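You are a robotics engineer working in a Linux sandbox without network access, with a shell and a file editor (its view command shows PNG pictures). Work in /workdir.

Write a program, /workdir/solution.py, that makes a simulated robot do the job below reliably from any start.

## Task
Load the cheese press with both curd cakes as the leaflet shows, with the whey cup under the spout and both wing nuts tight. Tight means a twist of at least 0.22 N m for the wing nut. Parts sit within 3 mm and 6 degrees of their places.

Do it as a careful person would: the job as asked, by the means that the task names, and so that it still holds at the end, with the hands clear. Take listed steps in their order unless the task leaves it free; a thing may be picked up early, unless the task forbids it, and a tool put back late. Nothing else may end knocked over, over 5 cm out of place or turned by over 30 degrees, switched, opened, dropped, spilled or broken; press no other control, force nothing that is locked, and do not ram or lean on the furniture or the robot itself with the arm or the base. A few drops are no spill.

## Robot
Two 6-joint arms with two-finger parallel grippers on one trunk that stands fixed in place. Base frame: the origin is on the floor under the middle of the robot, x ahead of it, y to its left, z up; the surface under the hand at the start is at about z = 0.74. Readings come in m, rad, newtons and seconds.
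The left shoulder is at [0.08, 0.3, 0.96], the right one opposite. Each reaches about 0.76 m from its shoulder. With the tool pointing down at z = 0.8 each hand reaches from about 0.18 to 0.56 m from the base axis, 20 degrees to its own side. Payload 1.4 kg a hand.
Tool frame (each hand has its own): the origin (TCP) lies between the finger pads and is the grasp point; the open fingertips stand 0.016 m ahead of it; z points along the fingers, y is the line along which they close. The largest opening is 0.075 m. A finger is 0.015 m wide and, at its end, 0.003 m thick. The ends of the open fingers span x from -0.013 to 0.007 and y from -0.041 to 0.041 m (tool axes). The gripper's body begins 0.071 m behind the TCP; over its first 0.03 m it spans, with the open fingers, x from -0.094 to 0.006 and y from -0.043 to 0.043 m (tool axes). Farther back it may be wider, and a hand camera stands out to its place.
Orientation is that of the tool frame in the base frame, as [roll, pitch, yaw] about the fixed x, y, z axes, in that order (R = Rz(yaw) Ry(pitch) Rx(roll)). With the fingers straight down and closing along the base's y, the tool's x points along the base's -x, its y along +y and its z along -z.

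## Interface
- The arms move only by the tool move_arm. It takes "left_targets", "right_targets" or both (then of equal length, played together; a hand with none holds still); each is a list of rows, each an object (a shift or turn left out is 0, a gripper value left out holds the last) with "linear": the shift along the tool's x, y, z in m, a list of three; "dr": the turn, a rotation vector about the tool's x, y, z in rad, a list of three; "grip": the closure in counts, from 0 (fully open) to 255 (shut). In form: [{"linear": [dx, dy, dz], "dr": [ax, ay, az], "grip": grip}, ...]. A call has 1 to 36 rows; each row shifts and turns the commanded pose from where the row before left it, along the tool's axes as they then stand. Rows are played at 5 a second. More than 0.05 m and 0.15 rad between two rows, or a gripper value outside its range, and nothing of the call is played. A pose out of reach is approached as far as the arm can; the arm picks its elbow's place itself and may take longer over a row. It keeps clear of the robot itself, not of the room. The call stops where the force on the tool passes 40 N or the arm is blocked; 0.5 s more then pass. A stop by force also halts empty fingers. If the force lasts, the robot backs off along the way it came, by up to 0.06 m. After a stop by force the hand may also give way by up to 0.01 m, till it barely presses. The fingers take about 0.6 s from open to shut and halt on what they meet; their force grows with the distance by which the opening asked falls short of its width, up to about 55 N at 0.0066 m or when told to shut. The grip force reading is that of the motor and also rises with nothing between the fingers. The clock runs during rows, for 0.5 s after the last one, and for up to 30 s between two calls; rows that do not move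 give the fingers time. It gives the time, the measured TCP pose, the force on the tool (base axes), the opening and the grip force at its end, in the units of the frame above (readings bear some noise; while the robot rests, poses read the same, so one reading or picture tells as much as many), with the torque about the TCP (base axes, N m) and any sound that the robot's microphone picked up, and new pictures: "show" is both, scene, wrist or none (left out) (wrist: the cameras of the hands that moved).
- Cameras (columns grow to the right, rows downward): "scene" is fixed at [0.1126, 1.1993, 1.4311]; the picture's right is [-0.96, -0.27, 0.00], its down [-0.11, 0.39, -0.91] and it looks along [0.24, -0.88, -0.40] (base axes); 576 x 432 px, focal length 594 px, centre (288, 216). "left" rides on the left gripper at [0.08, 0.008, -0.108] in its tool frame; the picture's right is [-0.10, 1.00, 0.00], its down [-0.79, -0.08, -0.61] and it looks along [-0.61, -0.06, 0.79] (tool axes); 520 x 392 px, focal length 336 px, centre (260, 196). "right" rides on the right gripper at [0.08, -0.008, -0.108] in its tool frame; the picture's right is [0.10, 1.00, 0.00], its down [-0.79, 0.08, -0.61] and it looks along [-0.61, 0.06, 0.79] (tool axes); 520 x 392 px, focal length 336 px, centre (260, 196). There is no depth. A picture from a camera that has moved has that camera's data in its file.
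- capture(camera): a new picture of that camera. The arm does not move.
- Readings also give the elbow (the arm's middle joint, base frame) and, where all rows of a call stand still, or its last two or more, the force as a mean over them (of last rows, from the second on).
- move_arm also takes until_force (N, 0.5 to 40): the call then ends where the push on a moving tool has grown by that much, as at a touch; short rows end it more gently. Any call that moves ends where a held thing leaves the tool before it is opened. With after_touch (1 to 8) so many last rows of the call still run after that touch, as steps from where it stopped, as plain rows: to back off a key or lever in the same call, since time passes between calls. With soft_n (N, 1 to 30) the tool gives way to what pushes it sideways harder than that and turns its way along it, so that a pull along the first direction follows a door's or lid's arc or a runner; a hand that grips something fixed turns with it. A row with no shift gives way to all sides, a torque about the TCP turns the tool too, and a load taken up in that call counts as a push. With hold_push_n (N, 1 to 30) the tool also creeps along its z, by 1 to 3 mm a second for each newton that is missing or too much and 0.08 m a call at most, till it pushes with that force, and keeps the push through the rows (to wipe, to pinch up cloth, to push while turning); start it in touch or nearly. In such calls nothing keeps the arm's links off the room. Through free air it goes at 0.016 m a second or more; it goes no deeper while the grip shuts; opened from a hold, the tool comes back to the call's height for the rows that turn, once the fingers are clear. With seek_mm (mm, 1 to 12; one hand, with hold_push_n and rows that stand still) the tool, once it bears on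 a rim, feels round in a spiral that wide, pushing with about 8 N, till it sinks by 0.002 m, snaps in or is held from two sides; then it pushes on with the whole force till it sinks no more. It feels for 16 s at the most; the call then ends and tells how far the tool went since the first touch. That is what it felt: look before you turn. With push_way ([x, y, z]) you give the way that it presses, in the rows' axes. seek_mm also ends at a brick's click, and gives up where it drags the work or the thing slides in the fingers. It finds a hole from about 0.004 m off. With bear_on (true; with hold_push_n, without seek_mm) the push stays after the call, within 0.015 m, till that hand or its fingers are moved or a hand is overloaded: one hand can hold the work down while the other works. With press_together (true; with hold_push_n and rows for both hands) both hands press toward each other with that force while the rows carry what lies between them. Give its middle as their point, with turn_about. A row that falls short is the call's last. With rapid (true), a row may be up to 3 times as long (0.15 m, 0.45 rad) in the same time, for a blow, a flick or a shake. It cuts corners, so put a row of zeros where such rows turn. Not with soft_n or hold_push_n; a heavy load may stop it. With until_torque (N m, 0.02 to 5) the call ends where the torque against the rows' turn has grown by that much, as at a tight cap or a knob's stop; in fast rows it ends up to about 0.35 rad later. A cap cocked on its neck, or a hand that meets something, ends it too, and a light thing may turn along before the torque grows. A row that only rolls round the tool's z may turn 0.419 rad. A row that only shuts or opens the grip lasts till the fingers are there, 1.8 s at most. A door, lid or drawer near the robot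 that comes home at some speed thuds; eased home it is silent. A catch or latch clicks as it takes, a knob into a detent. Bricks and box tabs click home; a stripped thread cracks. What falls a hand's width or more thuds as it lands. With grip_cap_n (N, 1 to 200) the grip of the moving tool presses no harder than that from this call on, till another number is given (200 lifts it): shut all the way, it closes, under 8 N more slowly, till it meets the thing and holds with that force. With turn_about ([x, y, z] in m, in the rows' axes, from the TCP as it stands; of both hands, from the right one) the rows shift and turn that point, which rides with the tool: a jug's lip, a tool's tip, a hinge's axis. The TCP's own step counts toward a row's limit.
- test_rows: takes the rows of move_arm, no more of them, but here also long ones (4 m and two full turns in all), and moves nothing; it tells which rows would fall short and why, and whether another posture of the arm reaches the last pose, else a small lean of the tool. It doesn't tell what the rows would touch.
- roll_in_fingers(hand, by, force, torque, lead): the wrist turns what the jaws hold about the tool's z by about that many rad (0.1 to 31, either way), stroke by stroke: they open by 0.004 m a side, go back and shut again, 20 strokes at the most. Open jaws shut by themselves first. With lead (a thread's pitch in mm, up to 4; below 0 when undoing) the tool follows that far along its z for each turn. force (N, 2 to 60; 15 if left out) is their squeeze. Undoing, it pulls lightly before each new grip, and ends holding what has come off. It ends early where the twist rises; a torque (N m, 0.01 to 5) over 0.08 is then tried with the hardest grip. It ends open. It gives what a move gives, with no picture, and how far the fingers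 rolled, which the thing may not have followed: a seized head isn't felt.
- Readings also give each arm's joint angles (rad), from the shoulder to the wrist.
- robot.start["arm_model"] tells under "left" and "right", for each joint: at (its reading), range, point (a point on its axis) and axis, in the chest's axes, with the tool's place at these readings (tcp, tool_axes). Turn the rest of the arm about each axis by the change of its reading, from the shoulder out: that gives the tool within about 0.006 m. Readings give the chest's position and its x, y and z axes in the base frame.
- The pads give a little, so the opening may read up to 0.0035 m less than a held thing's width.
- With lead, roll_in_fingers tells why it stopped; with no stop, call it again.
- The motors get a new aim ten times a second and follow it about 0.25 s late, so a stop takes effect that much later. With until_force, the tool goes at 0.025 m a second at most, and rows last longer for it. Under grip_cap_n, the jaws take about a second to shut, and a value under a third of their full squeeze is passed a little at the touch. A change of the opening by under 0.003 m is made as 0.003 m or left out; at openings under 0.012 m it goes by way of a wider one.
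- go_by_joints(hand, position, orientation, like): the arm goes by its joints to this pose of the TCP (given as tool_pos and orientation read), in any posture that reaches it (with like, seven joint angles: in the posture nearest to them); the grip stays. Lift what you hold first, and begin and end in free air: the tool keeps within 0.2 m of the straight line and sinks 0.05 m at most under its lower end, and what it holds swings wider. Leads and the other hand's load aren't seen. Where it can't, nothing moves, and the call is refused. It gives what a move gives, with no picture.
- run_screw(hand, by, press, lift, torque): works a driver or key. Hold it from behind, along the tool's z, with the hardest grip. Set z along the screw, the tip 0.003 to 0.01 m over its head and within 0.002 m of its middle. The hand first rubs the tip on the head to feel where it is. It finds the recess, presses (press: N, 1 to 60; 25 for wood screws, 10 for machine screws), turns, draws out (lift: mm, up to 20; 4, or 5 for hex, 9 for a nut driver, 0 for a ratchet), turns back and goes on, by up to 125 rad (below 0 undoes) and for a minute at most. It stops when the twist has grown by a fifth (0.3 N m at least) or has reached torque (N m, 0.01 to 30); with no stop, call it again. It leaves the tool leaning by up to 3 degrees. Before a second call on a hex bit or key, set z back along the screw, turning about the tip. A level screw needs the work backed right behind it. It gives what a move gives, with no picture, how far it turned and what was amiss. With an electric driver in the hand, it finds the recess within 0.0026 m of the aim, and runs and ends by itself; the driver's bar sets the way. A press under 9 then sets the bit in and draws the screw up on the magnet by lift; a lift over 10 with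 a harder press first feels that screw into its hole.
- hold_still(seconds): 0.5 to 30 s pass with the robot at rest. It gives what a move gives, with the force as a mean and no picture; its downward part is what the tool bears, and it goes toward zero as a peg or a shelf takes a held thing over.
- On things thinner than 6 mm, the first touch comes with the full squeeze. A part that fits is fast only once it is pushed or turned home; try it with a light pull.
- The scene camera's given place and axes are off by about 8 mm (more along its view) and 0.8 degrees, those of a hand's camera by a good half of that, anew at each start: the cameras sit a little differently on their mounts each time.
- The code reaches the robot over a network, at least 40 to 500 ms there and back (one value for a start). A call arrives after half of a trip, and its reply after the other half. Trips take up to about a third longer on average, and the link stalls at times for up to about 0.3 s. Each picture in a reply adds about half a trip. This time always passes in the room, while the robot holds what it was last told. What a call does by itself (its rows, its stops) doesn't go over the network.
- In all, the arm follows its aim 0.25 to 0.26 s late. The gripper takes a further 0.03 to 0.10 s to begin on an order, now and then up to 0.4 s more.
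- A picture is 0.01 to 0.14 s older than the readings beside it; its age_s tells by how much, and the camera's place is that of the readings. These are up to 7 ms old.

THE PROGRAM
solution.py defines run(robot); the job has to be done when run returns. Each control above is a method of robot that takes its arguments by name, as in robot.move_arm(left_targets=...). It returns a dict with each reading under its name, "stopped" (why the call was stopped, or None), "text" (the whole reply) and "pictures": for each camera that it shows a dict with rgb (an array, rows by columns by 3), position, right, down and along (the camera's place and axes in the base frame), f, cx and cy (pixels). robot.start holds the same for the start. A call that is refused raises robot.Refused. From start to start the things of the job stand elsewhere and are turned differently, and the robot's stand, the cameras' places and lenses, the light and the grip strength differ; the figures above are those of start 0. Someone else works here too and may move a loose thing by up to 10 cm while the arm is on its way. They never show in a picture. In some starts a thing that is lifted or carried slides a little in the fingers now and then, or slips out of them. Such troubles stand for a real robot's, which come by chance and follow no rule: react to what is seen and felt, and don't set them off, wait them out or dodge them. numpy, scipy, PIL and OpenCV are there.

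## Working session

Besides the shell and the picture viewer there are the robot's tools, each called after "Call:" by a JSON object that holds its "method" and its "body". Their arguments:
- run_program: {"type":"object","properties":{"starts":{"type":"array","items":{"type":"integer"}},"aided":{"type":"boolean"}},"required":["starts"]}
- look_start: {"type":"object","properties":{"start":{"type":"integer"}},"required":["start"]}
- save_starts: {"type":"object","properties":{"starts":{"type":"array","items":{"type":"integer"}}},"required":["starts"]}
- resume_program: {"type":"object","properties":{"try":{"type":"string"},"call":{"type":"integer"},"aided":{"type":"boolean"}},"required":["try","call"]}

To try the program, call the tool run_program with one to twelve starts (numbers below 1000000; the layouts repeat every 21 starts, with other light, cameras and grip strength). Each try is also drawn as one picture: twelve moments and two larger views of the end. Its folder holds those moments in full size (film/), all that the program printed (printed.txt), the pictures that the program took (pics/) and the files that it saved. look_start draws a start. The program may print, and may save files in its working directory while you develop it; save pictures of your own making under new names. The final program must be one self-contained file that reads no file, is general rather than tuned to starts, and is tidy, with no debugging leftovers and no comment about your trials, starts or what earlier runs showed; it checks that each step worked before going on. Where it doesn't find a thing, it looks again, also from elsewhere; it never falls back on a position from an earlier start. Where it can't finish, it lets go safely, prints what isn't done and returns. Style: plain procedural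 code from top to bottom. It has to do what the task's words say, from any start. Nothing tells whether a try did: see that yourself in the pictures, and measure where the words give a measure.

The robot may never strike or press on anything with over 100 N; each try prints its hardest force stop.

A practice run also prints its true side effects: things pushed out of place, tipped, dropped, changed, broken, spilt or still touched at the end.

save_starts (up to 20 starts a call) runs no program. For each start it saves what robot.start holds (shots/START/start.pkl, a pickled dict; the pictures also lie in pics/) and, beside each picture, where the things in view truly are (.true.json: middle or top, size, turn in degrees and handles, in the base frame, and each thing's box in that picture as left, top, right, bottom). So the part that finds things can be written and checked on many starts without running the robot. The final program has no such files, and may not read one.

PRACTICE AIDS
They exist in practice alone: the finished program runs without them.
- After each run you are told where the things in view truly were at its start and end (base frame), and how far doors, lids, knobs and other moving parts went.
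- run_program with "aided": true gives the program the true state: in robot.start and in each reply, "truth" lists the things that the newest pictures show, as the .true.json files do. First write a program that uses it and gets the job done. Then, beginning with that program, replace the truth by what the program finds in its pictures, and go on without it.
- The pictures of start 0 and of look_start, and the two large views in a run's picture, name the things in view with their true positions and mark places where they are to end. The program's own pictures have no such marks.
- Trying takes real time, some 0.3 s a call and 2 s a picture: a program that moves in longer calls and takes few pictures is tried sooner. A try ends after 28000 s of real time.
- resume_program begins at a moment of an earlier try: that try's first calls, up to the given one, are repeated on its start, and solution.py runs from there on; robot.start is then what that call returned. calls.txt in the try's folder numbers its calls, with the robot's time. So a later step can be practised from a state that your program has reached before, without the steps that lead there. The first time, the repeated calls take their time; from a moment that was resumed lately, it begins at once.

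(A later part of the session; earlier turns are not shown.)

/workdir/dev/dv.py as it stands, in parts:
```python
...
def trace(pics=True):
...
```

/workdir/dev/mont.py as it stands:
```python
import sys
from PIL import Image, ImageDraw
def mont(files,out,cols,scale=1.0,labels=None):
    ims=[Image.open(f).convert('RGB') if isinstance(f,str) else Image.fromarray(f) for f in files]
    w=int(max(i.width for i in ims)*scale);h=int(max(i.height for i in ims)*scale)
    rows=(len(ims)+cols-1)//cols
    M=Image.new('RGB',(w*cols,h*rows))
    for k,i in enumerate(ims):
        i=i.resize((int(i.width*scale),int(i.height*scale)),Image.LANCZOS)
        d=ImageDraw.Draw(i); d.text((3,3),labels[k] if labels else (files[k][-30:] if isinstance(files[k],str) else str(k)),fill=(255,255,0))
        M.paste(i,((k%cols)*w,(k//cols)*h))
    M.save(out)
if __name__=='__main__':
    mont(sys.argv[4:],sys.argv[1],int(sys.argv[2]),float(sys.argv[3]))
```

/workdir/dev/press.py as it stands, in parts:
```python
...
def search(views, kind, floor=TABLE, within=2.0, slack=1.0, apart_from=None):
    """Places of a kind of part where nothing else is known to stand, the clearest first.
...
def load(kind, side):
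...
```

```bash
cd /workdir; cd runs/039_start205/ov; python3 ../../../dev/mont.py /workdir/m.png 3 0.6 0392_r.jpg 0408_r.jpg 0437_r.jpg 0452_r.jpg 0477_r.jpg 0364_r.jpg
```

```text
(no output)
```

View /workdir/m.png

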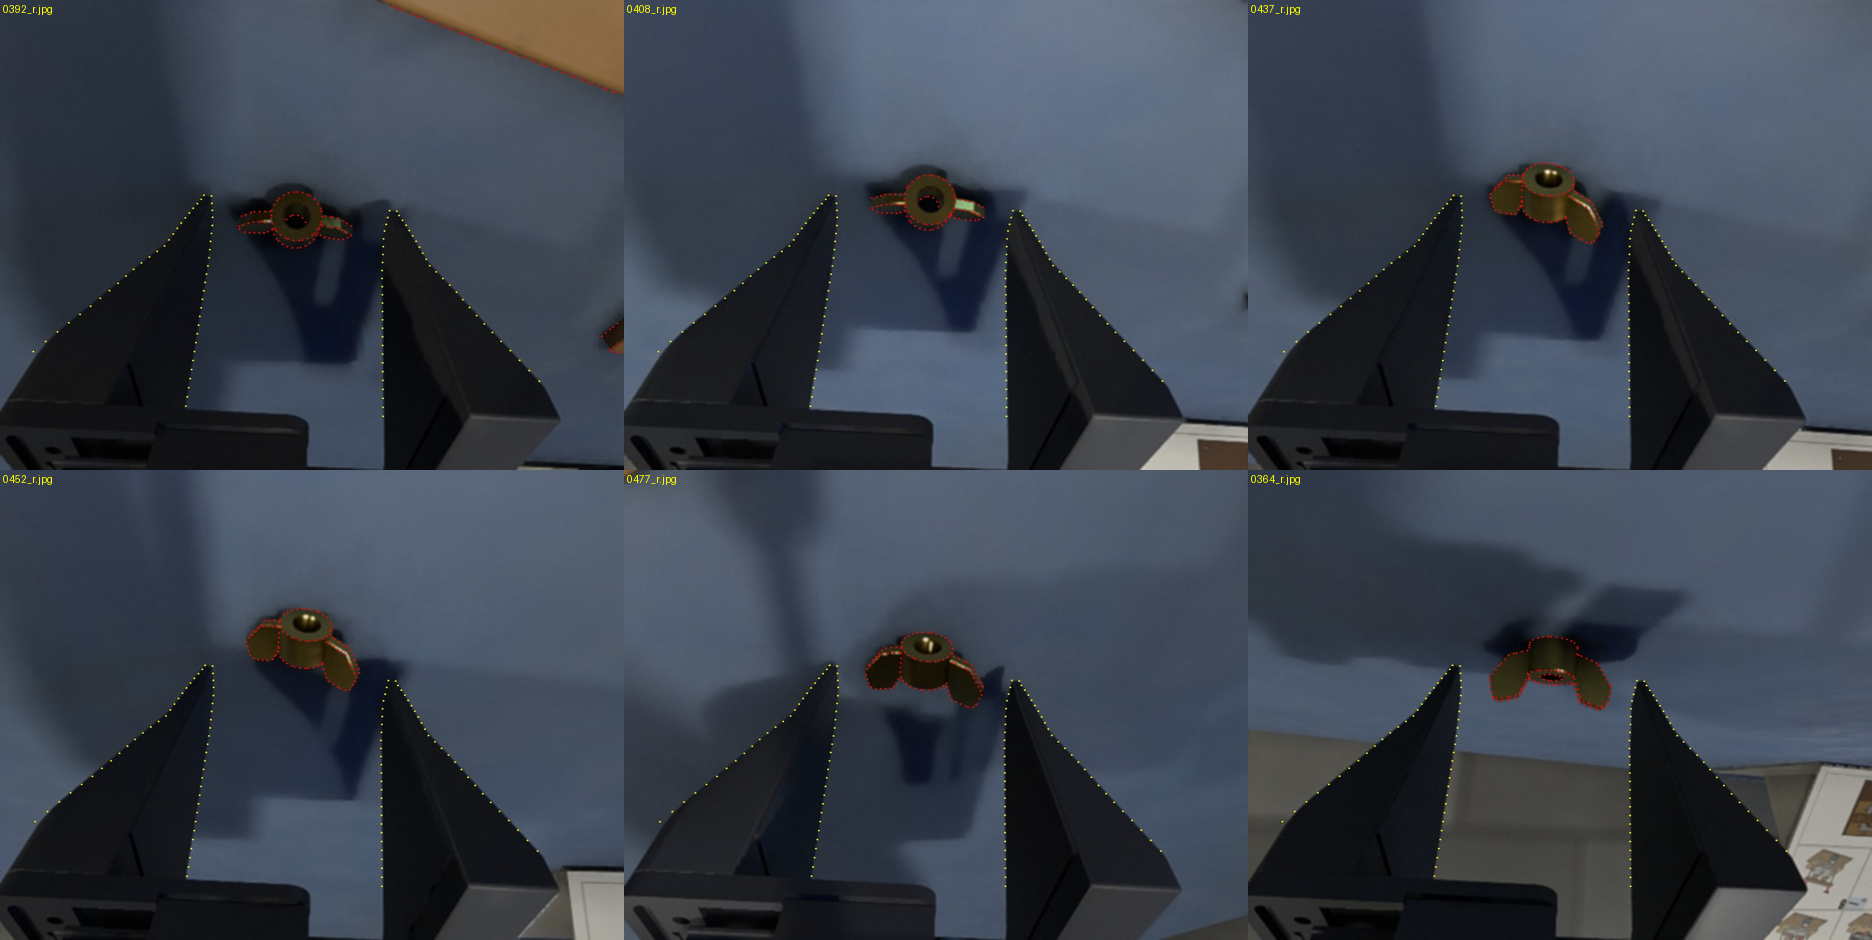

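```bash
cd /workdir; awk '/left the tool/{p=1} p' runs/039_start204/trace.txt | cut -c1-200 | grep "TAKE\|TROUBLE\|grip (0,\|FOUND\|RESTING\|SETDOWN\|PUT\|SWIVEL\|CHECK" | head -50; for s in 200 207; do grep -B14 -A8 "missed the cake" runs/039_start$s/trace.txt | cut -c1-170 | head -24; done
```

```text
[476 t=834 w=1406]  TROUBLE the left arm stopped in row 11 (left hand): the held thing left the tool; the commanded pose is now the measured one < insist load put travel follow play
[477 t=835 w=1407]  grip (0, 20) -> 0.0 33.1
[491 t=897 w=1508]  FOUND nut est [406.4  34.8 756.1] yaw -151.3 tilt 164.5 | true [418.  38. 756.] yaw -150.0 tilt 164
[491 t=897 w=1513]  TAKE nut r 18.0 w44 l38 h-40 nut est [406.4  34.8 756.1] yaw -151.3 tilt 164.5 | true [418.  38. 756.] yaw -150.0 tilt 164
[503 t=930 w=1548]  grip (0, 20) -> 0.0238 16.3
[503 t=930 w=1548]  TROUBLE the fingers missed the nut < insist load fetch take shut_on
[505 t=934 w=1556]  TAKE nut l 18.5 w44 l47 h-46 nut est [406.2  35.  756.6] yaw -151.2 tilt 164.4 | true [420.  33. 756.] yaw -171.0 tilt 164
[509 t=950 w=1571]  TROUBLE the nut is not where it was < insist load fetch take sight
[523 t=1014 w=1672]  FOUND nut est [405.1  29.6 765.7] yaw 0.8 tilt 19.2 | true [420.  33. 756.] yaw -171.0 tilt 164
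[523 t=1014 w=1674]  TAKE nut l 1.9 w18 l49 h-10 nut est [405.1  29.6 765.7] yaw 0.8 tilt 19.2 | true [420.  33. 756.] yaw -171.0 tilt 164
[532 t=1031 w=1695]  grip (0, 30) -> 0.016 28.2
[534 t=1034 w=1700]  TROUBLE the nut is not where it was < insist load fetch take sight
[535 t=1035 w=1703]  grip (0, 30) -> 0.016 28.0
[537 t=1038 w=1708]  SWIVEL nut est [404.1  30.  837.6] yaw 0.9 tilt 19.8 | true [420.  32. 829.] yaw -168.0 tilt 164
[537 t=1038 w=1713]  RESTING [330.  -0. 740.] tilt 1 hand z [ 0.09 -0.49 -0.87]
[556 t=1115 w=1835]  FOUND nut est [331.5  -3.  751.3] yaw 121.9 tilt 179.2 | true [343.  -1. 751.] yaw 122.0 tilt 180
[556 t=1115 w=1835]  SETDOWN nut est [331.5  -3.  751.3] yaw 121.9 tilt 179.2 | true [343.  -1. 751.] yaw 122.0 tilt 180
[556 t=1115 w=1838]  TAKE nut r 17.2 w18 l36 h121 nut est [331.5  -3.  751.3] yaw 121.9 tilt 179.2 | true [343.  -1. 751.] yaw 122.0 tilt 180
[568 t=1140 w=1865]  grip (0, 30) -> 0.0171 25.5
[570 t=1143 w=1870]  TAKEN nut est [330.3  -3.  776.6] yaw 121.6 tilt 179.5 | true [343.  -1. 775.] yaw 122.0 tilt 179
[570 t=1143 w=1873]  RESTING [324. -10. 763.] tilt 95 hand z [ 0.38  0.66 -0.64]
[584 t=1176 w=1915]  FOUND nut est [318.8 -20.6 751. ] yaw 56.7 tilt 0.0 | true [331. -19. 751.] yaw 61.0 tilt 0
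[584 t=1176 w=1915]  SETDOWN nut est [318.8 -20.6 751. ] yaw 56.7 tilt 0.0 | true [331. -19. 751.] yaw 61.0 tilt 0
[584 t=1176 w=1917]  TAKE nut l 2.6 w18 l25 h-113 nut est [318.8 -20.6 751. ] yaw 56.7 tilt 0.0 | true [331. -19. 751.] yaw 61.0 tilt 0
[594 t=1201 w=1941]  grip (0, 30) -> 0.0168 29.0
[596 t=1203 w=1945]  TAKEN nut est [318.8 -21.2 775.4] yaw 60.1 tilt 0.0 | true [331. -19. 775.] yaw 61.0 tilt 0
[635 t=1262 w=2036]  PUT nut est [527.4  95.6 943.2] yaw 129.3 tilt 0.6 | true [538. 100. 944.] yaw 130.0 tilt 0
[635 t=1262 w=2036] CHECKPOINT 11
[644 t=1286 w=2060]  grip (0, 15) -> 0.0157 15.4
[653 t=1313 w=2089]  grip (0, 15) -> 0.0235 0.1
[663 t=1344 w=2123]  grip (0, 15) -> 0.0157 11.2
[670 t=1367 w=2149]  grip (0, 15) -> 0.023 0.0
[680 t=1396 w=2183]  grip (0, 15) -> 0.0188 0.1
[691 t=1428 w=2219]  grip (0, 15) -> 0.0157 13.0
[699 t=1454 w=2247]  grip (0, 15) -> 0.0157 16.0
[706 t=1477 w=2275]  grip (0, 15) -> 0.0174 2.8
[713 t=1502 w=2303]  grip (0, 15) -> 0.0157 14.7
[728 t=1544 w=2349]  grip (0, 15) -> 0.016 15.5
[734 t=1561 w=2367]  grip (0, 15) -> 0.0255 1.1
[744 t=1592 w=2402]  grip (0, 15) -> 0.016 12.3
[753 t=1618 w=2432]  grip (0, 15) -> 0.023 0.4
[763 t=1647 w=2466]  grip (0, 15) -> 0.0213 0.1
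[773 t=1676 w=2501]  grip (0, 15) -> 0.0162 11.3
[781 t=1703 w=2530]  grip (0, 15) -> 0.016 10.7
[788 t=1728 w=2558]  grip (0, 15) -> 0.0157 11.3
[795 t=1751 w=2585]  grip (0, 15) -> 0.0171 4.0
[803 t=1778 w=2615]  grip (0, 15) -> 0.0157 9.2
[810 t=1800 w=2642]  grip (0, 15) -> 0.0263 0.0
[826 t=1840 w=2692]  grip (0, 15) -> 0.0157 12.7
[840 t=1881 w=2741]  grip (0, 28) -> 0.0154 28.9
[187 t=424 w=660]  grip (0.061,) -> 0.0604 0.0
[189 t=427 w=666]  LOOSEN mould
[189 t=427 w=666]  look r pre0.70 mou0.92 mou0.87 pan0.69
[191 t=430 w=670]  look r pre0.90 cak0.56 mou0.92 mou0.97 pan0.81
[191 t=430 w=670]  PUT cake est [531.9  35.5 832.9] yaw -51.1 tilt 0.4 | true [541.  41. 832.] yaw -122.0 tilt 0
[191 t=430 w=670] CHECKPOINT 05
[191 t=430 w=672]  TAKE cake r 1.3 w51 l45 h-40 cake est [ 377.  -203.6  774.5] yaw 0.3 tilt 0.0 | true [ 385. -202.  774.] yaw -72.0 tilt 0
[192 t=434 w=676]  grip (0.071,) -> 0.0705 0.1
[194 t=439 w=683]  look r pre0.88 cak1.00 mou0.98 fol1.00 fol1.00 bar0.99 pan0.97 nut0.90 nut0.86
[196 t=442 w=688]  look r pre0.91 boa0.87 cak0.95 fol0.94 fol0.99 bar0.99 nut0.95 nut0.74
[198 t=446 w=693]  look r pre0.91 boa0.82 cak0.92 fol1.00 fol0.95 bar0.99 nut0.96 nut0.81
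[199 t=449 w=696]  settle True 1 calls [-0.1  0.6 -0.5] [ 0.  7. -2.]
[200 t=452 w=701]  grip (0.049999999999999996, 3) -> 0.0486 0.4
[201 t=455 w=707]  grip (0, 3) -> 0.0412 20.4
[201 t=455 w=707]  TROUBLE the fingers missed the cake < insist load fetch take shut_on
[202 t=456 w=710]  grip (0.06,) -> 0.06 0.1
[203 t=459 w=715]  TAKE cake r 1.3 w51 l45 h70 cake est [ 376.9 -203.7  774.5] yaw 0.2 tilt 0.0 | true [ 386. -202.  774.] yaw -74.0 tilt 0
[204 t=462 w=717]  grip (0.071,) -> 0.0711 0.2
[206 t=469 w=726]  LOOSEN cake
[206 t=469 w=726]  look r pre0.92 boa0.75 cak0.99 mou0.99 mou1.00 fol0.90 pan0.90 cup0.83
[208 t=473 w=732]  look r pre0.84 boa0.76 cak0.85 mou1.00 mou0.95 fol0.00 pan0.87 cup0.85
[210 t=477 w=737]  look r pre0.84 boa0.74 cak0.92 mou1.00 mou1.00 pan0.82 cup0.84
[211 t=480 w=740]  settle True 1 calls [0.  0.4 0.3] [ 5. -2.  4.]
[167 t=305 w=511]  look l pre0.82 boa0.66 cak1.00 cak0.96 mou0.97 mou0.97 bar0.98 pan0.84 cup0.97 nut0.77
[167 t=305 w=511]  PUT mould est [539.8  92.1 841.4] yaw -120.2 tilt 0.2 | true [538.  90. 841.] yaw 170.0 tilt 0
[167 t=305 w=511] CHECKPOINT 04
[167 t=305 w=514]  TAKE cake r 1.3 w51 l50 h70 cake est [ 365.7 -207.2  774.5] yaw -0.0 tilt 0.0 | true [ 362. -208.  774.] yaw -92.0 tilt 0
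[169 t=315 w=526]  grip (0.071,) -> 0.0711 0.0
[171 t=320 w=531]  LOOSEN cake
[171 t=320 w=532]  look r pre0.88 cak1.00 cak0.71 mou0.70 mou0.91 fol0.00 fol0.00 pan0.76 cup0.73
[171 t=320 w=532]  search follower [(0.84, 0.48, [510, -179]), (0.84, 0.24, [505, -184]), (0.2, 0.08, [578, -87]), (0.21, 0.07, [546, -99])]
[171 t=320 w=533]  search follower [(0.85, 0.54, [605, -163]), (0.78, 0.36, [594, -172]), (0.85, 0.31, [600, -167]), (0.23, 0.08, [546, -99])]
[173 t=323 w=538]  look r pre0.85 boa0.74 cak0.80 cak0.86 mou0.94 mou1.00 fol0.96 fol0.88 pan0.82 cup0.75
[175 t=326 w=544]  look r pre0.87 boa0.79 cak0.71 cak0.77 mou0.99 mou1.00 fol0.88 fol0.79 pan0.74 cup0.98
[177 t=330 w=547]  settle True 2 calls [ 0.3 -0.3  0.2] [-1. -1.  2.]
[178 t=332 w=550]  grip (0.049999999999999996, 3) -> 0.0491 0.6
[179 t=335 w=555]  grip (0, 3) -> 0.0418 8.2
[179 t=335 w=555]  TROUBLE the fingers missed the cake < insist load fetch take shut_on
[180 t=336 w=556]  grip (0.06,) -> 0.0598 0.0
[181 t=339 w=562]  TAKE cake r 1.4 w51 l45 h-40 cake est [ 368.3 -123.   774.5] yaw 0.1 tilt 0.0 | true [ 365. -124.  774.] yaw -92.0 tilt 0
[182 t=343 w=566]  grip (0.071,) -> 0.0708 0.0
[184 t=350 w=574]  LOOSEN cake
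[184 t=350 w=574]  look r pre0.91 boa0.00 cak0.76 cak1.00 mou0.90 fol0.00 fol0.00 bar0.94 nut0.85
[184 t=350 w=575]  search follower [(0.84, 0.52, [507, -184]), (0.81, 0.36, [502, -180]), (0.61, 0.22, [495, -176]), (0.84, 0.2, [504, -182])]
[184 t=350 w=575]  search follower [(0.83, 0.48, [601, -167]), (0.79, 0.37, [594, -164]), (0.83, 0.33, [608, -170]), (0.2, 0.07, [581, -160])]
[186 t=353 w=580]  look r pre0.81 cak0.82 cak0.86 fol1.00 fol0.98 bar0.98 nut0.00
```

```bash
cd /workdir; sed -n 125,240p dev/src/80_handle.py; sed -n 1,75p dev/src/60_look.py
```

```text
def seat_in(base, place, mouth, until, within, play=0.002, tilt=0.09, front=0.0, turns=ANY, rod=0):
    """A seat by its place on a base.  Its mouth is so high, a part is let go so high, has to be
    lined up within so much and may show so much play and tilt.  It may have to come in from
    the front, or go over a rod, which the other hand's camera then watches."""
    return Record(base=base, place=place, mouth=mouth, until=until, within=within, play=play, tilt=tilt, front=front,
                  turns=turns, rod=rod, lowest=max(until, 0), rise=mouth - max(until, 0) + 0.015)


def open_seats(kind):
    """The empty seats for a kind of part, by their side of the press."""
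    press, placed, seats = world.press, world.placed, {}
    if kind == 'cup':
        seats[0] = seat_in(press, (CUP_X, 0, PLATE), 0.0065, -0.004, 0.0006)
    if kind == 'pan':
        seats[0] = seat_in(press, (0, 0, BED), 0.008, -0.004, 0.0007, play=0.0007, tilt=0.04, front=0.065, turns=(0,))
    for side in SIDES:
        if kind == 'mould' and ('pan', 0) in placed:
            seats[side] = seat_in(placed['pan', 0], (0, side * MOULD_Y, 0.004), 0.004, -0.004, 0.0006, play=0.001, tilt=0.055)
        if kind == 'cake' and ('mould', side) in placed:
            seats[side] = seat_in(placed['mould', side], (0, 0, 0.0035), 0.0665, 0.0405, 0.001, play=0.004)
        if kind == 'follower' and ('cake', side) in placed:
            seats[side] = seat_in(placed['mould', side], (0, 0, 0.049), 0.021, 0.001, 0.0008)
        if kind == 'nut':
            seats[side] = seat_in(press, (0, side * ROD_Y, THREAD_START), ROD_TOP - THREAD_START, -0.004, 0.0005,
                                  turns=ANY[::2], rod=side)
    return {side: seat for side, seat in seats.items() if (kind, side) not in placed}


def over_seat(seat, height, turn=0.0):
    return upright(*carry(seat.base.pose, seat.place + height * UP[None])[0], yaw_of(seat.base.pose) + turn)


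def line_up(thing, seat, turn, aside):
    """Hold a thing just over the mouth of its seat."""
    arm, weights = thing.holder, SQUARE if len(seat.turns) == 1 else LEVEL
    for _ in range(5):
        if seat.rod:
            look(other_than(arm), thing)
        sight(arm, thing, seat.base)
        goal = shifted(over_seat(seat, seat.mouth, turn), aside - 0.0025 * sinking(arm, place_of(thing))[0])
        if settle(arm, goal, thing.pose, seat.within, weights, 0) and norm((place_of(thing) - goal)[:2, 3]) < 1.3 * seat.within:
            return
        settle(arm, goal, thing.pose, 0.8 * seat.within, weights, 4)


def sits_in(thing, seat):
    miss = inv(over_seat(seat, 0)) @ thing.pose
    turned = abs(yaw_of(miss)) if len(seat.turns) == 1 else 0
    near = max(norm(miss[:2, 3]), abs(miss[2, 3])) < 0.003 + seat.play
    return near and tilt_of(miss) < seat.tilt and turned < 0.09 and not thing.lost


def check_seat(arm, thing, seat):
    """Make sure that a thing sits where it belongs, if need be from other sides."""
    look(arm, thing, seat.base)
    for aside in (0, 0.4, -0.4):
        if not thing.share or not sits_in(thing, seat):
            loosen(thing, ASKEW * (abs(aside) + 0.2))
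            travel(arm, overlook(arm, thing.pose[:3, 3] + thing.shape.high[2] * UP, aside, 0.2))
            look(arm, thing, seat.base)
    thing.lost, thing.source = not thing.share, thing.pose[:3, 3]
    check_ends(thing)
    if not sits_in(thing, seat):
        raise Trouble(f'the {thing.kind} does not sit in its place')


def sink(thing, seat, turn, aside):
    """Lower a lined-up thing, into a deep seat first only a little; tells whether it went in."""
    arm = thing.holder

    def height():
        return (place_of(thing) - over_seat(seat, 0))[2, 3]

    deep = [(seat.mouth - 0.007, seat.mouth - 0.003), (seat.until, seat.mouth - 0.012)]
    for depth, enough in deep if seat.mouth - seat.lowest > 0.012 else [(seat.until, seat.mouth / 2)]:
        start = min(height(), seat.mouth - 0.002)
        entered = joints_of(arm) + sinking(arm, place_of(thing))[1] * (height() - start)
        depths = np.linspace(start, depth, int(abs(start - depth) / 0.012) + 2)[1:]
        path = through(arm, [shifted(over_seat(seat, level, turn), aside) @ inv(thing.pose) for level in depths], entered)
        follow(arm, [entered, *path], 0.004, free=False)
        look(arm)
        if height() > enough:
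            rise(arm, max(seat.mouth + 0.006 - height(), 0.008))
            return False
    return True


def put(thing, seat):
    """Lower a held thing into its seat and let go."""
    arm = thing.holder
    turn = best_turn(thing, over_seat(seat, seat.lowest), seat.rise, seat.turns)

    def at(height, short=0.0):
        return over_seat(seat, height, turn) @ frame((-short, 0, 0))

    travel(arm, at(seat.mouth + 0.015, seat.front) @ inv(thing.pose))
    if seat.front:
        sight(arm, thing, seat.base)
        settle(arm, at(seat.mouth + 0.015, seat.front), thing.pose, 0.002, SQUARE, 3)
        follow(arm, straight(arm, at(seat.mouth + 0.012) @ inv(thing.pose)), 0.012)
    if seat.rod:
        watch_rod(other_than(arm), seat.rod)
    for aside in 1.5 * seat.within * ASIDE:
        line_up(thing, seat, turn, aside)
        if sink(thing, seat, turn, aside):
            let_go(arm, at(0)[2, 3])
            return check_seat(arm, thing, seat)
    raise Trouble(f'the {thing.kind} does not go into its seat')


# ---------------------------------------------------------------- looking

PRESS_VIEWS = ((0.72, 0.40, 1.00, -0.45, 0.25), (0.62, 0.36, 0.98, 0.0, 0.15), (0.25, 0.40, 0.99, 0.75, 0.35),
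               (0.75, 0.42, 0.96, -0.55, 0.7), (0.45, 0.37, 0.95, 0.1, 0.65, 0.3))
TABLE_VIEWS = ((0.30, 0.24, 0.99, 0.0, 0.0), (0.15, 0.44, 0.97, -0.1, 0.2), (-0.25, 0.44, 0.97, 0.0, 0.2),
               (-0.45, 0.27, 0.98, 0.0, 0.0), (-0.05, 0.33, 0.98, 0.0, 0.05))
SIDE_VIEWS = ((0.1, 0.26, 1.0, 1.2, 0.0), (0.1, 0.26, 1.0, -1.2, 0.0))
REST = (-0.05, 0.30, 0.98, 0.0, 0.3)
PARTS = dict(board=1, cake=2, mould=2, follower=2, bar=1, pan=1, cup=1, nut=2)


def take_view(arm):
    return make_view(arm, world.robot.capture(camera=arm.name)['pictures'][arm.name])


def steady_view(arm):
    """A view that is aligned to the press.  If it does not fit, the arm gets time to come to rest."""
    view = take_view(arm)
    if not align(view):
        take_reading(world.robot.hold_still(seconds=1.5))
        view = take_view(arm)
        align(view)
    return view


def look(arm, *heeded, least=0.5):
    """Measure all that the hand's camera shows, and note how clearly each thing is seen."""
    view = steady_view(arm)
    first = [thing for thing in world.things if thing is world.press or thing.holder or thing in heeded]
    for thing in first:
        thing.share = measure(view, thing, least if thing in heeded else 0.5, True)
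    for thing in world.things:
        if thing not in first:
            thing.share = measure(view, thing)
    return view


def sight(arm, thing, *heeded):
    """Look, and insist on seeing a thing.  One that was approached in vain before may show only faintly."""
    view = look(arm, thing, *heeded, least=np.clip(0.62 - 0.07 * len(thing.tried), 0.36, 0.5))
    thing.lost = not thing.share and not thing.holder
    if not thing.share:
        raise Trouble(f'the {thing.kind} is not where it was')
    return view


def around_shoulder(arm, bearing, reach, height, turn, lean, spin=0.0):
    """A tool pose by its place from the shoulder; angles count toward the robot's middle."""
    heading = -arm.side * bearing
    position = (arm.base[0] + reach * np.cos(heading), arm.base[1] + reach * np.sin(heading), height)
    return leaning(position, heading - arm.side * turn, lean, arm.side * spin)


def rest(arm):
    pose = around_shoulder(arm, *REST)
    if norm((pose - tool_of(arm))[:3, 3]) > 0.03:
        travel(arm, pose)


def survey(stations, aside=0.0):
    """Take pictures of the table from high up; the fingers and the press in them calibrate the arms."""
    views = []
    for arm in world.arms:
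        for bearing, *station in stations:
            follow(arm, solve_joints(arm, around_shoulder(arm, bearing + aside, *station))[0])
            views.append(take_view(arm))
            measure_fingers(views[-1])
            for place in [] if world.press else search(views[-1:], 'press', slack=4):
                if place.share > 0.65 and not world.press:
                    world.press = add_thing('press', place.pose, STANDING * (6, 6, 1, 1, 1, 1))
            if world.press:
                measure(views[-1], world.press)
        follow(arm, solve_joints(arm, around_shoulder(arm, *REST))[0])
    return views
```

```bash
cd /workdir; grep -h -B1 "grip (0, 3)" runs/03[4-9]_*/trace.txt | grep -v "^--" | awk '{print $(NF-1), $NF, $5}' | paste - - | awk '{print $1,$2,"|",$4,$5}' | sort -k4 | awk '{printf "%s   ", $0; if (NR%5==0) print ""}'; echo; python3 - <<'EOF'
import pickle
for s,c in ((200,201),(207,179)):
    L=pickle.load(open(f'/workdir/runs/039_start{s}/log.pkl','rb'))
    for k in (c-1,c):
        print(L[k][1]); print(L[k][2]['text'][:900].replace('\n',' | '))
EOF
```

```text
load put | 0.0 0.0   load put | 0.0 16.7   load put | 0.0 18.2   load put | 0.0 20.5   0.0486 0.4 | 0.0412 20.4   
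0.0491 0.6 | 0.0418 8.2   0.0492 0.2 | 0.0422 6.3   0.049 0.5 | 0.0426 5.5   0.051 0.2 | 0.0426 8.3   0.049 0.6 | 0.0431 5.9   
0.05 0.1 | 0.0432 4.6   0.0486 0.8 | 0.0433 4.4   0.0488 0.6 | 0.0433 4.8   0.049 1.4 | 0.0434 4.9   0.0491 0.4 | 0.0437 4.0   
0.0498 0.6 | 0.0437 4.5   0.049 0.7 | 0.044 4.3   0.0479 1.3 | 0.0442 3.8   0.0493 0.4 | 0.0442 3.8   0.0486 0.7 | 0.0442 4.3   
0.0493 0.4 | 0.0443 4.0   0.049 0.1 | 0.0443 4.5   0.0492 0.5 | 0.0444 4.1   0.0492 0.8 | 0.0445 3.4   0.0487 1.1 | 0.0445 3.6   
0.049 1.6 | 0.0446 3.8   0.0492 0.4 | 0.0448 3.2   0.0496 0.1 | 0.0448 3.4   0.0502 0.3 | 0.0448 3.5   0.0491 0.7 | 0.0448 3.6   
0.0492 0.6 | 0.0448 4.1   0.0503 0.6 | 0.0449 3.1   0.0502 0.2 | 0.0451 2.9   0.0492 0.6 | 0.0451 3.1   0.0502 0.0 | 0.0451 3.2   
0.0488 0.8 | 0.0451 3.6   0.0503 0.7 | 0.0451 3.8   0.05 0.7 | 0.0452 3.2   0.0502 0.2 | 0.0454 2.8   0.0492 0.3 | 0.0455 3.3   
0.0501 0.5 | 0.0456 3.0   0.0491 0.5 | 0.0458 1.3   0.0502 0.5 | 0.0458 2.4   0.0493 0.4 | 0.0458 3.0   0.0502 0.6 | 0.0458 3.0   
0.0501 0.9 | 0.0459 2.9   0.049 1.0 | 0.046 2.3   0.0492 0.5 | 0.046 3.1   0.05 0.4 | 0.0462 1.9   0.0493 0.9 | 0.0462 2.9   
0.05 0.4 | 0.0463 2.7   0.0509 0.1 | 0.0466 2.1   
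{'right_targets': [{'linear': [-1.1102230246251565e-16, -2.7755575615628914e-17, 2.7755575615628914e-17], 'dr': [-1.7096582613218915e-17, -4.535346252194614e-17, 3.2485999381699726e-17], 'grip': 85}, {'linear': [-1.1102230246251565e-16, -2.7755575615628914e-17, 2.7755575615628914e-17], 'dr': [-1.7096582613218915e-17, -4.535346252194614e-17, 3.2485999381699726e-17]}, {'linear': [-1.1102230246251565e-16, -2.7755575615628914e-17, 2.7755575615628914e-17], 'dr': [-1.7096582613218915e-17, -4.535346252194614e-17, 3.2485999381699726e-17]}], 'grip_cap_n': 3}
time: 452.2 | left_tool_pos: [0.3679, 0.3159, 0.9794] | left_orientation: [-3.122, 0.295, -3.054] | left_contact_force: [0.6, 0.5, -0.4] | left_mean force: [0.36, 0.01, 0.2] | left_wrist_torque: [-0.01, 0.0, -0.02] | left_grip_width: 0.0695 | left_grasp_force: 0.0 | left_joint angles: [-0.061, 0.03, 0.0, 1.787, 1.028, 1.56, 0.024] | left_elbow: [0.0879, 0.302, 1.224] | right_tool_pos: [0.3778, -0.1868, 0.8055] | right_orientation: [3.003, 0.787, 2.325] | right_contact_force: [-0.5, 0.4, -0.4] | right_mean force: [0.47, 0.45, 0.09] | right_wrist_torque: [0.03, 0.02, -0.01] | right_grip_width: 0.0486 | right_grasp_force: 0.4 | right_joint angles: [0.583, 0.304, 0.0, 2.358, 0.133, 2.302, 1.208] | right_elbow: [0.1421, -0.246, 1.212] | right joints allow a turn about the tool's z of: [0.698, -3.491] | chest position: [0.0, -0.0001, 0.96] | chest axes: [[1.0, 0.0, 0.0], [0.0, 1.0, 0.0], [0.0, 0.0, 1.0]]
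{'right_targets': [{'linear': [-1.1102230246251565e-16, -2.7755575615628914e-17, 2.7755575615628914e-17], 'dr': [-1.7096582613218915e-17, -4.535346252194614e-17, 3.2485999381699726e-17], 'grip': 255}, {'linear': [-1.1102230246251565e-16, -2.7755575615628914e-17, 2.7755575615628914e-17], 'dr': [-1.7096582613218915e-17, -4.535346252194614e-17, 3.2485999381699726e-17]}, {'linear': [-1.1102230246251565e-16, -2.7755575615628914e-17, 2.7755575615628914e-17], 'dr': [-1.7096582613218915e-17, -4.535346252194614e-17, 3.2485999381699726e-17]}], 'grip_cap_n': 3}
time: 454.9 | left_tool_pos: [0.3679, 0.3159, 0.9794] | left_orientation: [-3.122, 0.295, -3.054] | left_contact_force: [0.7, 0.7, 0.2] | left_mean force: [0.36, 0.25, -0.09] | left_wrist_torque: [-0.01, 0.0, 0.01] | left_grip_width: 0.0695 | left_grasp_force: 0.1 | left_joint angles: [-0.061, 0.03, 0.0, 1.787, 1.028, 1.56, 0.024] | left_elbow: [0.0879, 0.302, 1.224] | right_tool_pos: [0.3784, -0.1876, 0.8059] | right_orientation: [3.004, 0.791, 2.321] | right_contact_force: [-0.3, 0.4, 0.0] | right_mean force: [0.01, -0.14, 0.43] | right_wrist_torque: [0.01, 0.0, 0.01] | right_grip_width: 0.0412 | right_grasp_force: 20.4 | right_joint angles: [0.581, 0.304, 0.0, 2.358, 0.131, 2.306, 1.208] | right_elbow: [0.1421, -0.246, 1.212] | right joints allow a turn about the tool's z of: [0.698, -3.491] | chest position: [0.0, -0.0001, 0.96] | chest axes: [[1.0, 0.0, 0.0], [0.0, 1.0, 0.0], [0.0, 0.0, 1.0]]
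{'right_targets': [{'linear': [0.0, 0.0, 0.0], 'dr': [-5.041335068659218e-17, -2.423018861437177e-17, 5.5110193211373514e-18], 'grip': 85}, {'linear': [0.0, 0.0, 0.0], 'dr': [-5.041335068659218e-17, -2.423018861437177e-17, 5.5110193211373514e-18]}, {'linear': [0.0, 0.0, 0.0], 'dr': [-5.041335068659218e-17, -2.423018861437177e-17, 5.5110193211373514e-18]}], 'grip_cap_n': 3}
time: 332.5 | left_tool_pos: [0.3617, 0.3151, 0.9823] | left_orientation: [3.108, 0.331, -3.117] | left_contact_force: [0.1, -0.3, 0.3] | left_mean force: [0.5, -0.18, 0.19] | left_wrist_torque: [0.02, 0.0, -0.03] | left_grip_width: 0.0695 | left_grasp_force: 0.1 | left_joint angles: [-0.033, -0.026, 0.0, 1.838, 0.998, 1.6, -0.009] | left_elbow: [0.0731, 0.3001, 1.2243] | right_tool_pos: [0.3595, -0.2161, 0.7935] | right_orientation: [3.041, 0.859, -2.007] | right_contact_force: [0.0, 0.1, -0.7] | right_mean force: [0.0, -0.02, -0.62] | right_wrist_torque: [0.01, -0.06, -0.01] | right_grip_width: 0.0491 | right_grasp_force: 0.6 | right_joint angles: [-0.038, 0.326, 0.0, 2.429, 0.087, 0.747, -1.089] | right_elbow: [0.1647, -0.3039, 1.21] | right joints allow a turn about the tool's z of: [3.316, -0.873] | chest position: [0.0, -0.0001, 0.96] | chest axes: [[1.0, 0.0, 0.0], [0.0, 1.0, 0.0], [0.0, 0.0, 1.0]]
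{'right_targets': [{'linear': [0.0, 0.0, 0.0], 'dr': [-5.041335068659218e-17, -2.423018861437177e-17, 5.5110193211373514e-18], 'grip': 255}, {'linear': [0.0, 0.0, 0.0], 'dr': [-5.041335068659218e-17, -2.423018861437177e-17, 5.5110193211373514e-18]}, {'linear': [0.0, 0.0, 0.0], 'dr': [-5.041335068659218e-17, -2.423018861437177e-17, 5.5110193211373514e-18]}], 'grip_cap_n': 3}
time: 334.7 | left_tool_pos: [0.3614, 0.3155, 0.9822] | left_orientation: [3.108, 0.331, -3.117] | left_contact_force: [0.4, -0.6, -1.0] | left_mean force: [0.25, -0.11, 0.09] | left_wrist_torque: [0.01, 0.03, 0.03] | left_grip_width: 0.0695 | left_grasp_force: 0.1 | left_joint angles: [-0.033, -0.026, 0.0, 1.838, 0.998, 1.6, -0.009] | left_elbow: [0.0731, 0.3001, 1.2243] | right_tool_pos: [0.3596, -0.2156, 0.7939] | right_orientation: [3.04, 0.862, -2.007] | right_contact_force: [-1.5, -0.3, 1.4] | right_mean force: [-0.49, -0.02, 0.17] | right_wrist_torque: [-0.02, 0.0, 0.01] | right_grip_width: 0.0418 | right_grasp_force: 8.2 | right_joint angles: [-0.038, 0.326, 0.0, 2.429, 0.087, 0.744, -1.089] | right_elbow: [0.1647, -0.3039, 1.21] | right joints allow a turn about the tool's z of: [3.316, -0.873] | chest position: [0.0, -0.0001, 0.96] | chest axes: [[1.0, 0.0, 0.0], [0.0, 1.0, 0.0], [0.0, 0.0, 1.0]]
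```

```bash
cd /workdir; grep -H -B1 "grip (0, 3)" runs/*/trace.txt | grep "grip (0.04[0-8]" -A1 | cut -c1-120 | head; grep -H "TAKE cake.* w45" runs/*/trace.txt | cut -c1-190 | head -5; grep -n "squeeze" dev/src/*.py | cut -c1-170; sed -n 75,212p dev/src/60_look.py
```

```text
dev/src/20_shapes.py:73:        middle=(skin.min(0) + skin.max(0)) / 2, gleam=gleam, squeeze=np.eye(3))
dev/src/20_shapes.py:76:def squeezed(shape, along, ratio):
dev/src/20_shapes.py:77:    return Record(**{**vars(shape), 'squeeze': np.eye(3) - (1 - ratio) * np.outer(along, along)})
dev/src/20_shapes.py:82:    lines, eye = [], eye @ inv(shape.squeeze)
dev/src/20_shapes.py:92:    return np.vstack([shape.points, points]) @ shape.squeeze, np.vstack([shape.ways, ways]) @ shape.squeeze
dev/src/20_shapes.py:97:    points, ray = points @ inv(shape.squeeze), (eye - points) @ inv(shape.squeeze)
dev/src/70_plan.py:10:def hold(point, width, force, headings=ANY, spare=0.020, squeeze=0.0, leans=LEANS, roll=0.0):
dev/src/70_plan.py:13:                  opening=min(width + spare, OPEN), squeeze=squeeze, roll=roll)
dev/src/70_plan.py:20:    cake=[hold((0, 0, 0.035), 0.051, 3, squeeze=0.005)],
dev/src/70_plan.py:26:BY_ENDS = {kind: [hold((0, 0, length / 2), length, way.force, [0, np.pi], squeeze=way.squeeze, roll=np.pi / 2)]
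dev/src/80_handle.py:16:    if way.squeeze:
dev/src/80_handle.py:19:    if abs(arm.opening - way.width + max(way.squeeze, 0.001)) > 0.004:
dev/src/80_handle.py:26:    if way.squeeze:
dev/src/80_handle.py:27:        thing.shape = squeezed(thing.shape, thing.pose[1, :3], arm.opening / way.width)
dev/src/86_nuts.py:66:    A nut that resists pries the fingers apart, so their squeeze limits the twist.


def floors_for(kind):
    return (TABLE + SHAPES['board'].high[2], TABLE) if kind == 'cake' else (TABLE,)


def find_parts():
    for arm in world.arms:
        measure_fingers(take_view(arm))
        slide(arm, (REST[2] - tool_of(arm)[2, 3]) * UP, 0.025)
    for aside in (0, -0.14, -0.07):
        views = survey(PRESS_VIEWS + TABLE_VIEWS, aside)
        for kind, count in PARTS.items():
            for floor in floors_for(kind):
                for place in search(views, kind, floor) if world.press and len(all_of(kind)) < count else []:
                    new = all(norm((place.pose - twin.pose)[:2, 3]) > 0.03 for twin in all_of(kind))
                    if new and len(all_of(kind)) < count and place.share > (0.45 if kind == 'board' else 0.58):
                        add_thing(kind, place.pose, STANDING)
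        missing = [kind for kind, count in PARTS.items() if len(all_of(kind)) < count and kind != 'board']
        if not missing:
            return
    raise Trouble('not found: ' + ', '.join(missing))


def bearing_of(arm, point):
    return np.arctan2(*(point - arm.base)[1::-1])


def nearest_arm(point):
    return world.arms[int(point[1] < 0)]


def overlook(arm, point, aside, away, slant=0.0):
    """A tool pose from which the camera shows a point over the fingertips, from about so far away."""
    heading, leans = bearing_of(arm, point) + aside, sorted((0.05, 0.25, 0.45, 0.6), key=lambda lean: abs(lean - slant))
    return reachable(arm, [leaning(point, heading, lean) @ frame((away + more) * np.array([0.38, 0, -0.925]) - arm.mount[:3, 3])
                           for more in (0, 0.04, 0.08, 0.14) for lean in leans])


def spot(thing, views, within, least):
    """Search views for a thing that is not where it was."""
    places = [place for floor in floors_for(thing.kind) for place in search(views, thing.kind, floor, within, apart_from=thing)]
    best = max([place for place in places if place.share > least], key=lambda place: place.score, default=None)
    if best:
        reset_thing(thing, best.pose, STANDING)
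        thing.lost = False
    return best is not None


def look_over(thing, point, aside, away, views, slant=0.0):
    """Add a view of a point, if an arm gets there, and follow up neighbours that have been pushed."""
    arm = nearest_arm(point)
    rest(other_than(arm))
    if arm.opening < OPEN - 0.004:
        set_grip(arm, OPEN)
    try:
        travel(arm, overlook(arm, point, aside, away, slant))
    except Trouble:
        return False
    views.append(look(arm, thing))
    for other in loose_things():
        if other is not thing and other.share == 0:
            other.lost = not spot(other, views, 0.2, 0.7)
    return True


def confirm(thing, pose, views):
    """Look closely, from several sides, at a pose in which a thing seems to lie."""
    before, shares = thing.pose, []
    reset_thing(thing, pose, TUMBLED)
    thing.lost, thing.unsure = False, thing.kind in HOLLOW
    for aside in (0.4, -0.4, 0.9, -0.9, 0):
        if len(shares) < 2 and look_over(thing, middle_of(thing), aside, 0.2, views) and thing.share is not None:
            shares.append(thing.share)
    thing.lost = max(shares, default=0) < 0.65 or min(shares) < 0.5 or not can_rest(thing, thing.pose)
    if thing.lost:
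        reset_thing(thing, before, STANDING)
    return not thing.lost


def check_ends(thing):
    """The outline of a hollow part that has dropped fits either way round, so look which end is open."""
    if not thing.unsure:
        return
    middle, axis, votes, views = middle_of(thing), thing.pose[:2, 2], [], []
    across = np.arctan2(*axis[::-1]) - bearing_of(nearest_arm(middle), middle)
    for aside in sorted((0, 0.45, -0.45, 0.9, -0.9), key=lambda aside: abs(aside) / 9 - norm(axis) * abs(np.cos(across - aside))):
        if len(votes) < 2 and look_over(thing, middle, aside, 0.2, views, 0.5 * norm(axis)) and thing.share:
            votes += end_votes(views[-1], thing)
    thing.unsure = len(votes) < 2 or not all(votes)
    if 2 * sum(votes) < len(votes):
        reset_thing(thing, thing.pose @ frame(thing.shape.high[2] * UP, (np.pi, 0, 0)), TUMBLED / 2)


def stands_free(thing):
    return gap_to_others(thing, shifted(thing.pose, 0.004 * UP)) > 0.002


def spot_fallen(thing, views):
    """Search views for a thing that may have toppled, or dropped onto the press."""
    likely = [place.pose for floor in floors_for(thing.kind) for place in search(views, thing.kind, floor, apart_from=thing)[:2]]
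    for seat in open_seats(thing.kind).values():
        likely.append(over_seat(seat, 0))
        if seat.base.kind == 'mould':
            likely += [shifted(attitude, over_seat(seat, seat.mouth + thing.shape.middle[2] / 2)[:3, 3])
                       for attitude in attitudes(thing.kind) if tilt_of(attitude) < 1.2]
    places = search_fallen(views, thing, likely)
    for _ in range(3):
        if places[0].evidence > 12 and confirm(thing, places[0].pose, views):
            return True
        others = [place for place in places if norm((place.pose - places[0].pose)[:3, 3]) > 0.02]
        places = [weigh_pose(views, thing, place.pose) for place in places[:12] + others[:12]]
        places.sort(key=lambda place: -place.evidence)
    return False


def find_again(thing):
    """Look for a thing over its last place and the way it came, then around these, then all over the table."""
    last, first, views = thing.pose[:3, 3], thing.source, []
    middle, heights = (last + first) / 2, relief(thing)[1]
    stations = [(last, 0), (middle, 0.8), (first, -0.8), (last + (0.12, 0, 0), -0.3), (middle + (-0.1, 0, 0), 0.3),
                (middle + (0, 0.13, 0), 0.9), (middle + (0, -0.13, 0), -0.9)]
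    for count, (point, aside) in enumerate(stations):
        if look_over(thing, np.r_[point[:2], heights[cells_of(point)]], aside, 0.3 + 0.01 * count, views):
            within, share = norm((last - first)[:2]) + 0.16 + 0.04 * count, thing.share or 0
            seen = spot(thing, views, within, max(0.64, share - 0.03)) or share > 0.7
            thing.lost = not seen
            if seen and (stands_free(thing) or confirm(thing, thing.pose, views)):
                return
        if count in (2, 6) and views and spot_fallen(thing, views):
            return
    for arm in world.arms:
        rest(arm)
    views += survey(PRESS_VIEWS + TABLE_VIEWS + SIDE_VIEWS)
    if not spot(thing, views, 2.0, 0.6) and not spot_fallen(thing, views):
        raise Missing(f'the {thing.kind} cannot be found')
```

```bash
cd /workdir; python3 - <<'EOF'
import glob,re,collections
st=collections.defaultdict(lambda:[0,0]);ev=[]
for f in sorted(glob.glob('runs/*/trace.txt')):
    cur=None;held=False
    for l in open(f):
        m=re.search(r'TAKE (\w+) ([lr]) [\d.]+ w(\d+)',l)
        if m: cur=(m[1],m[3]);held=False
        if cur and re.search(r'grip \(0, \d+\)',l) and not held: held=True;st[cur][0]+=1
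        if ' PUT ' in l or 'SETDOWN' in l: cur=None
        if cur and 'left the tool' in l and 'swing' not in l:
            st[cur][1]+=1;ev.append((f.split('/')[1],cur,l.split('<')[-1].strip()[-40:],re.search(r'row (\d+)',l)[1]));cur=None
for k,v in sorted(st.items()): print(k,v)
for e in ev:
    if e[0][:3] not in('036','037'): print(e)
EOF
```

```text
('bar', '32') [33, 1]
('cake', '51') [80, 1]
('cup', '48') [63, 1]
('follower', '22') [71, 1]
('mould', '59') [106, 3]
('nut', '18') [5, 0]
('nut', '43') [4, 1]
('nut', '44') [94, 4]
('pan', '23') [54, 3]
('032_start23', ('nut', '44'), 'tch make_way set_down travel follow play', '7')
('032_start25', ('cake', '51'), 'st load_cake load put travel follow play', '18')
('033_start34', ('follower', '22'), 'oad_follower load put travel follow play', '6')
('033_start34', ('nut', '44'), 'oad_nut load fetch take rise follow play', '8')
('033_start36', ('mould', '59'), 't load_mould load put travel follow play', '14')
('034_start42', ('pan', '23'), 'insist load fetch take rise follow play', '7')
('039_start202', ('pan', '23'), 'insist load fetch take rise follow play', '8')
('039_start202', ('bar', '32'), 'ist load_bar pass_bar travel follow play', '5')
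('039_start204', ('nut', '44'), 'insist load put travel follow play', '11')
('039_start205', ('nut', '44'), 'insist load put travel follow play', '9')
('039_start205', ('nut', '43'), 'insist load fetch take rise follow play', '4')
```

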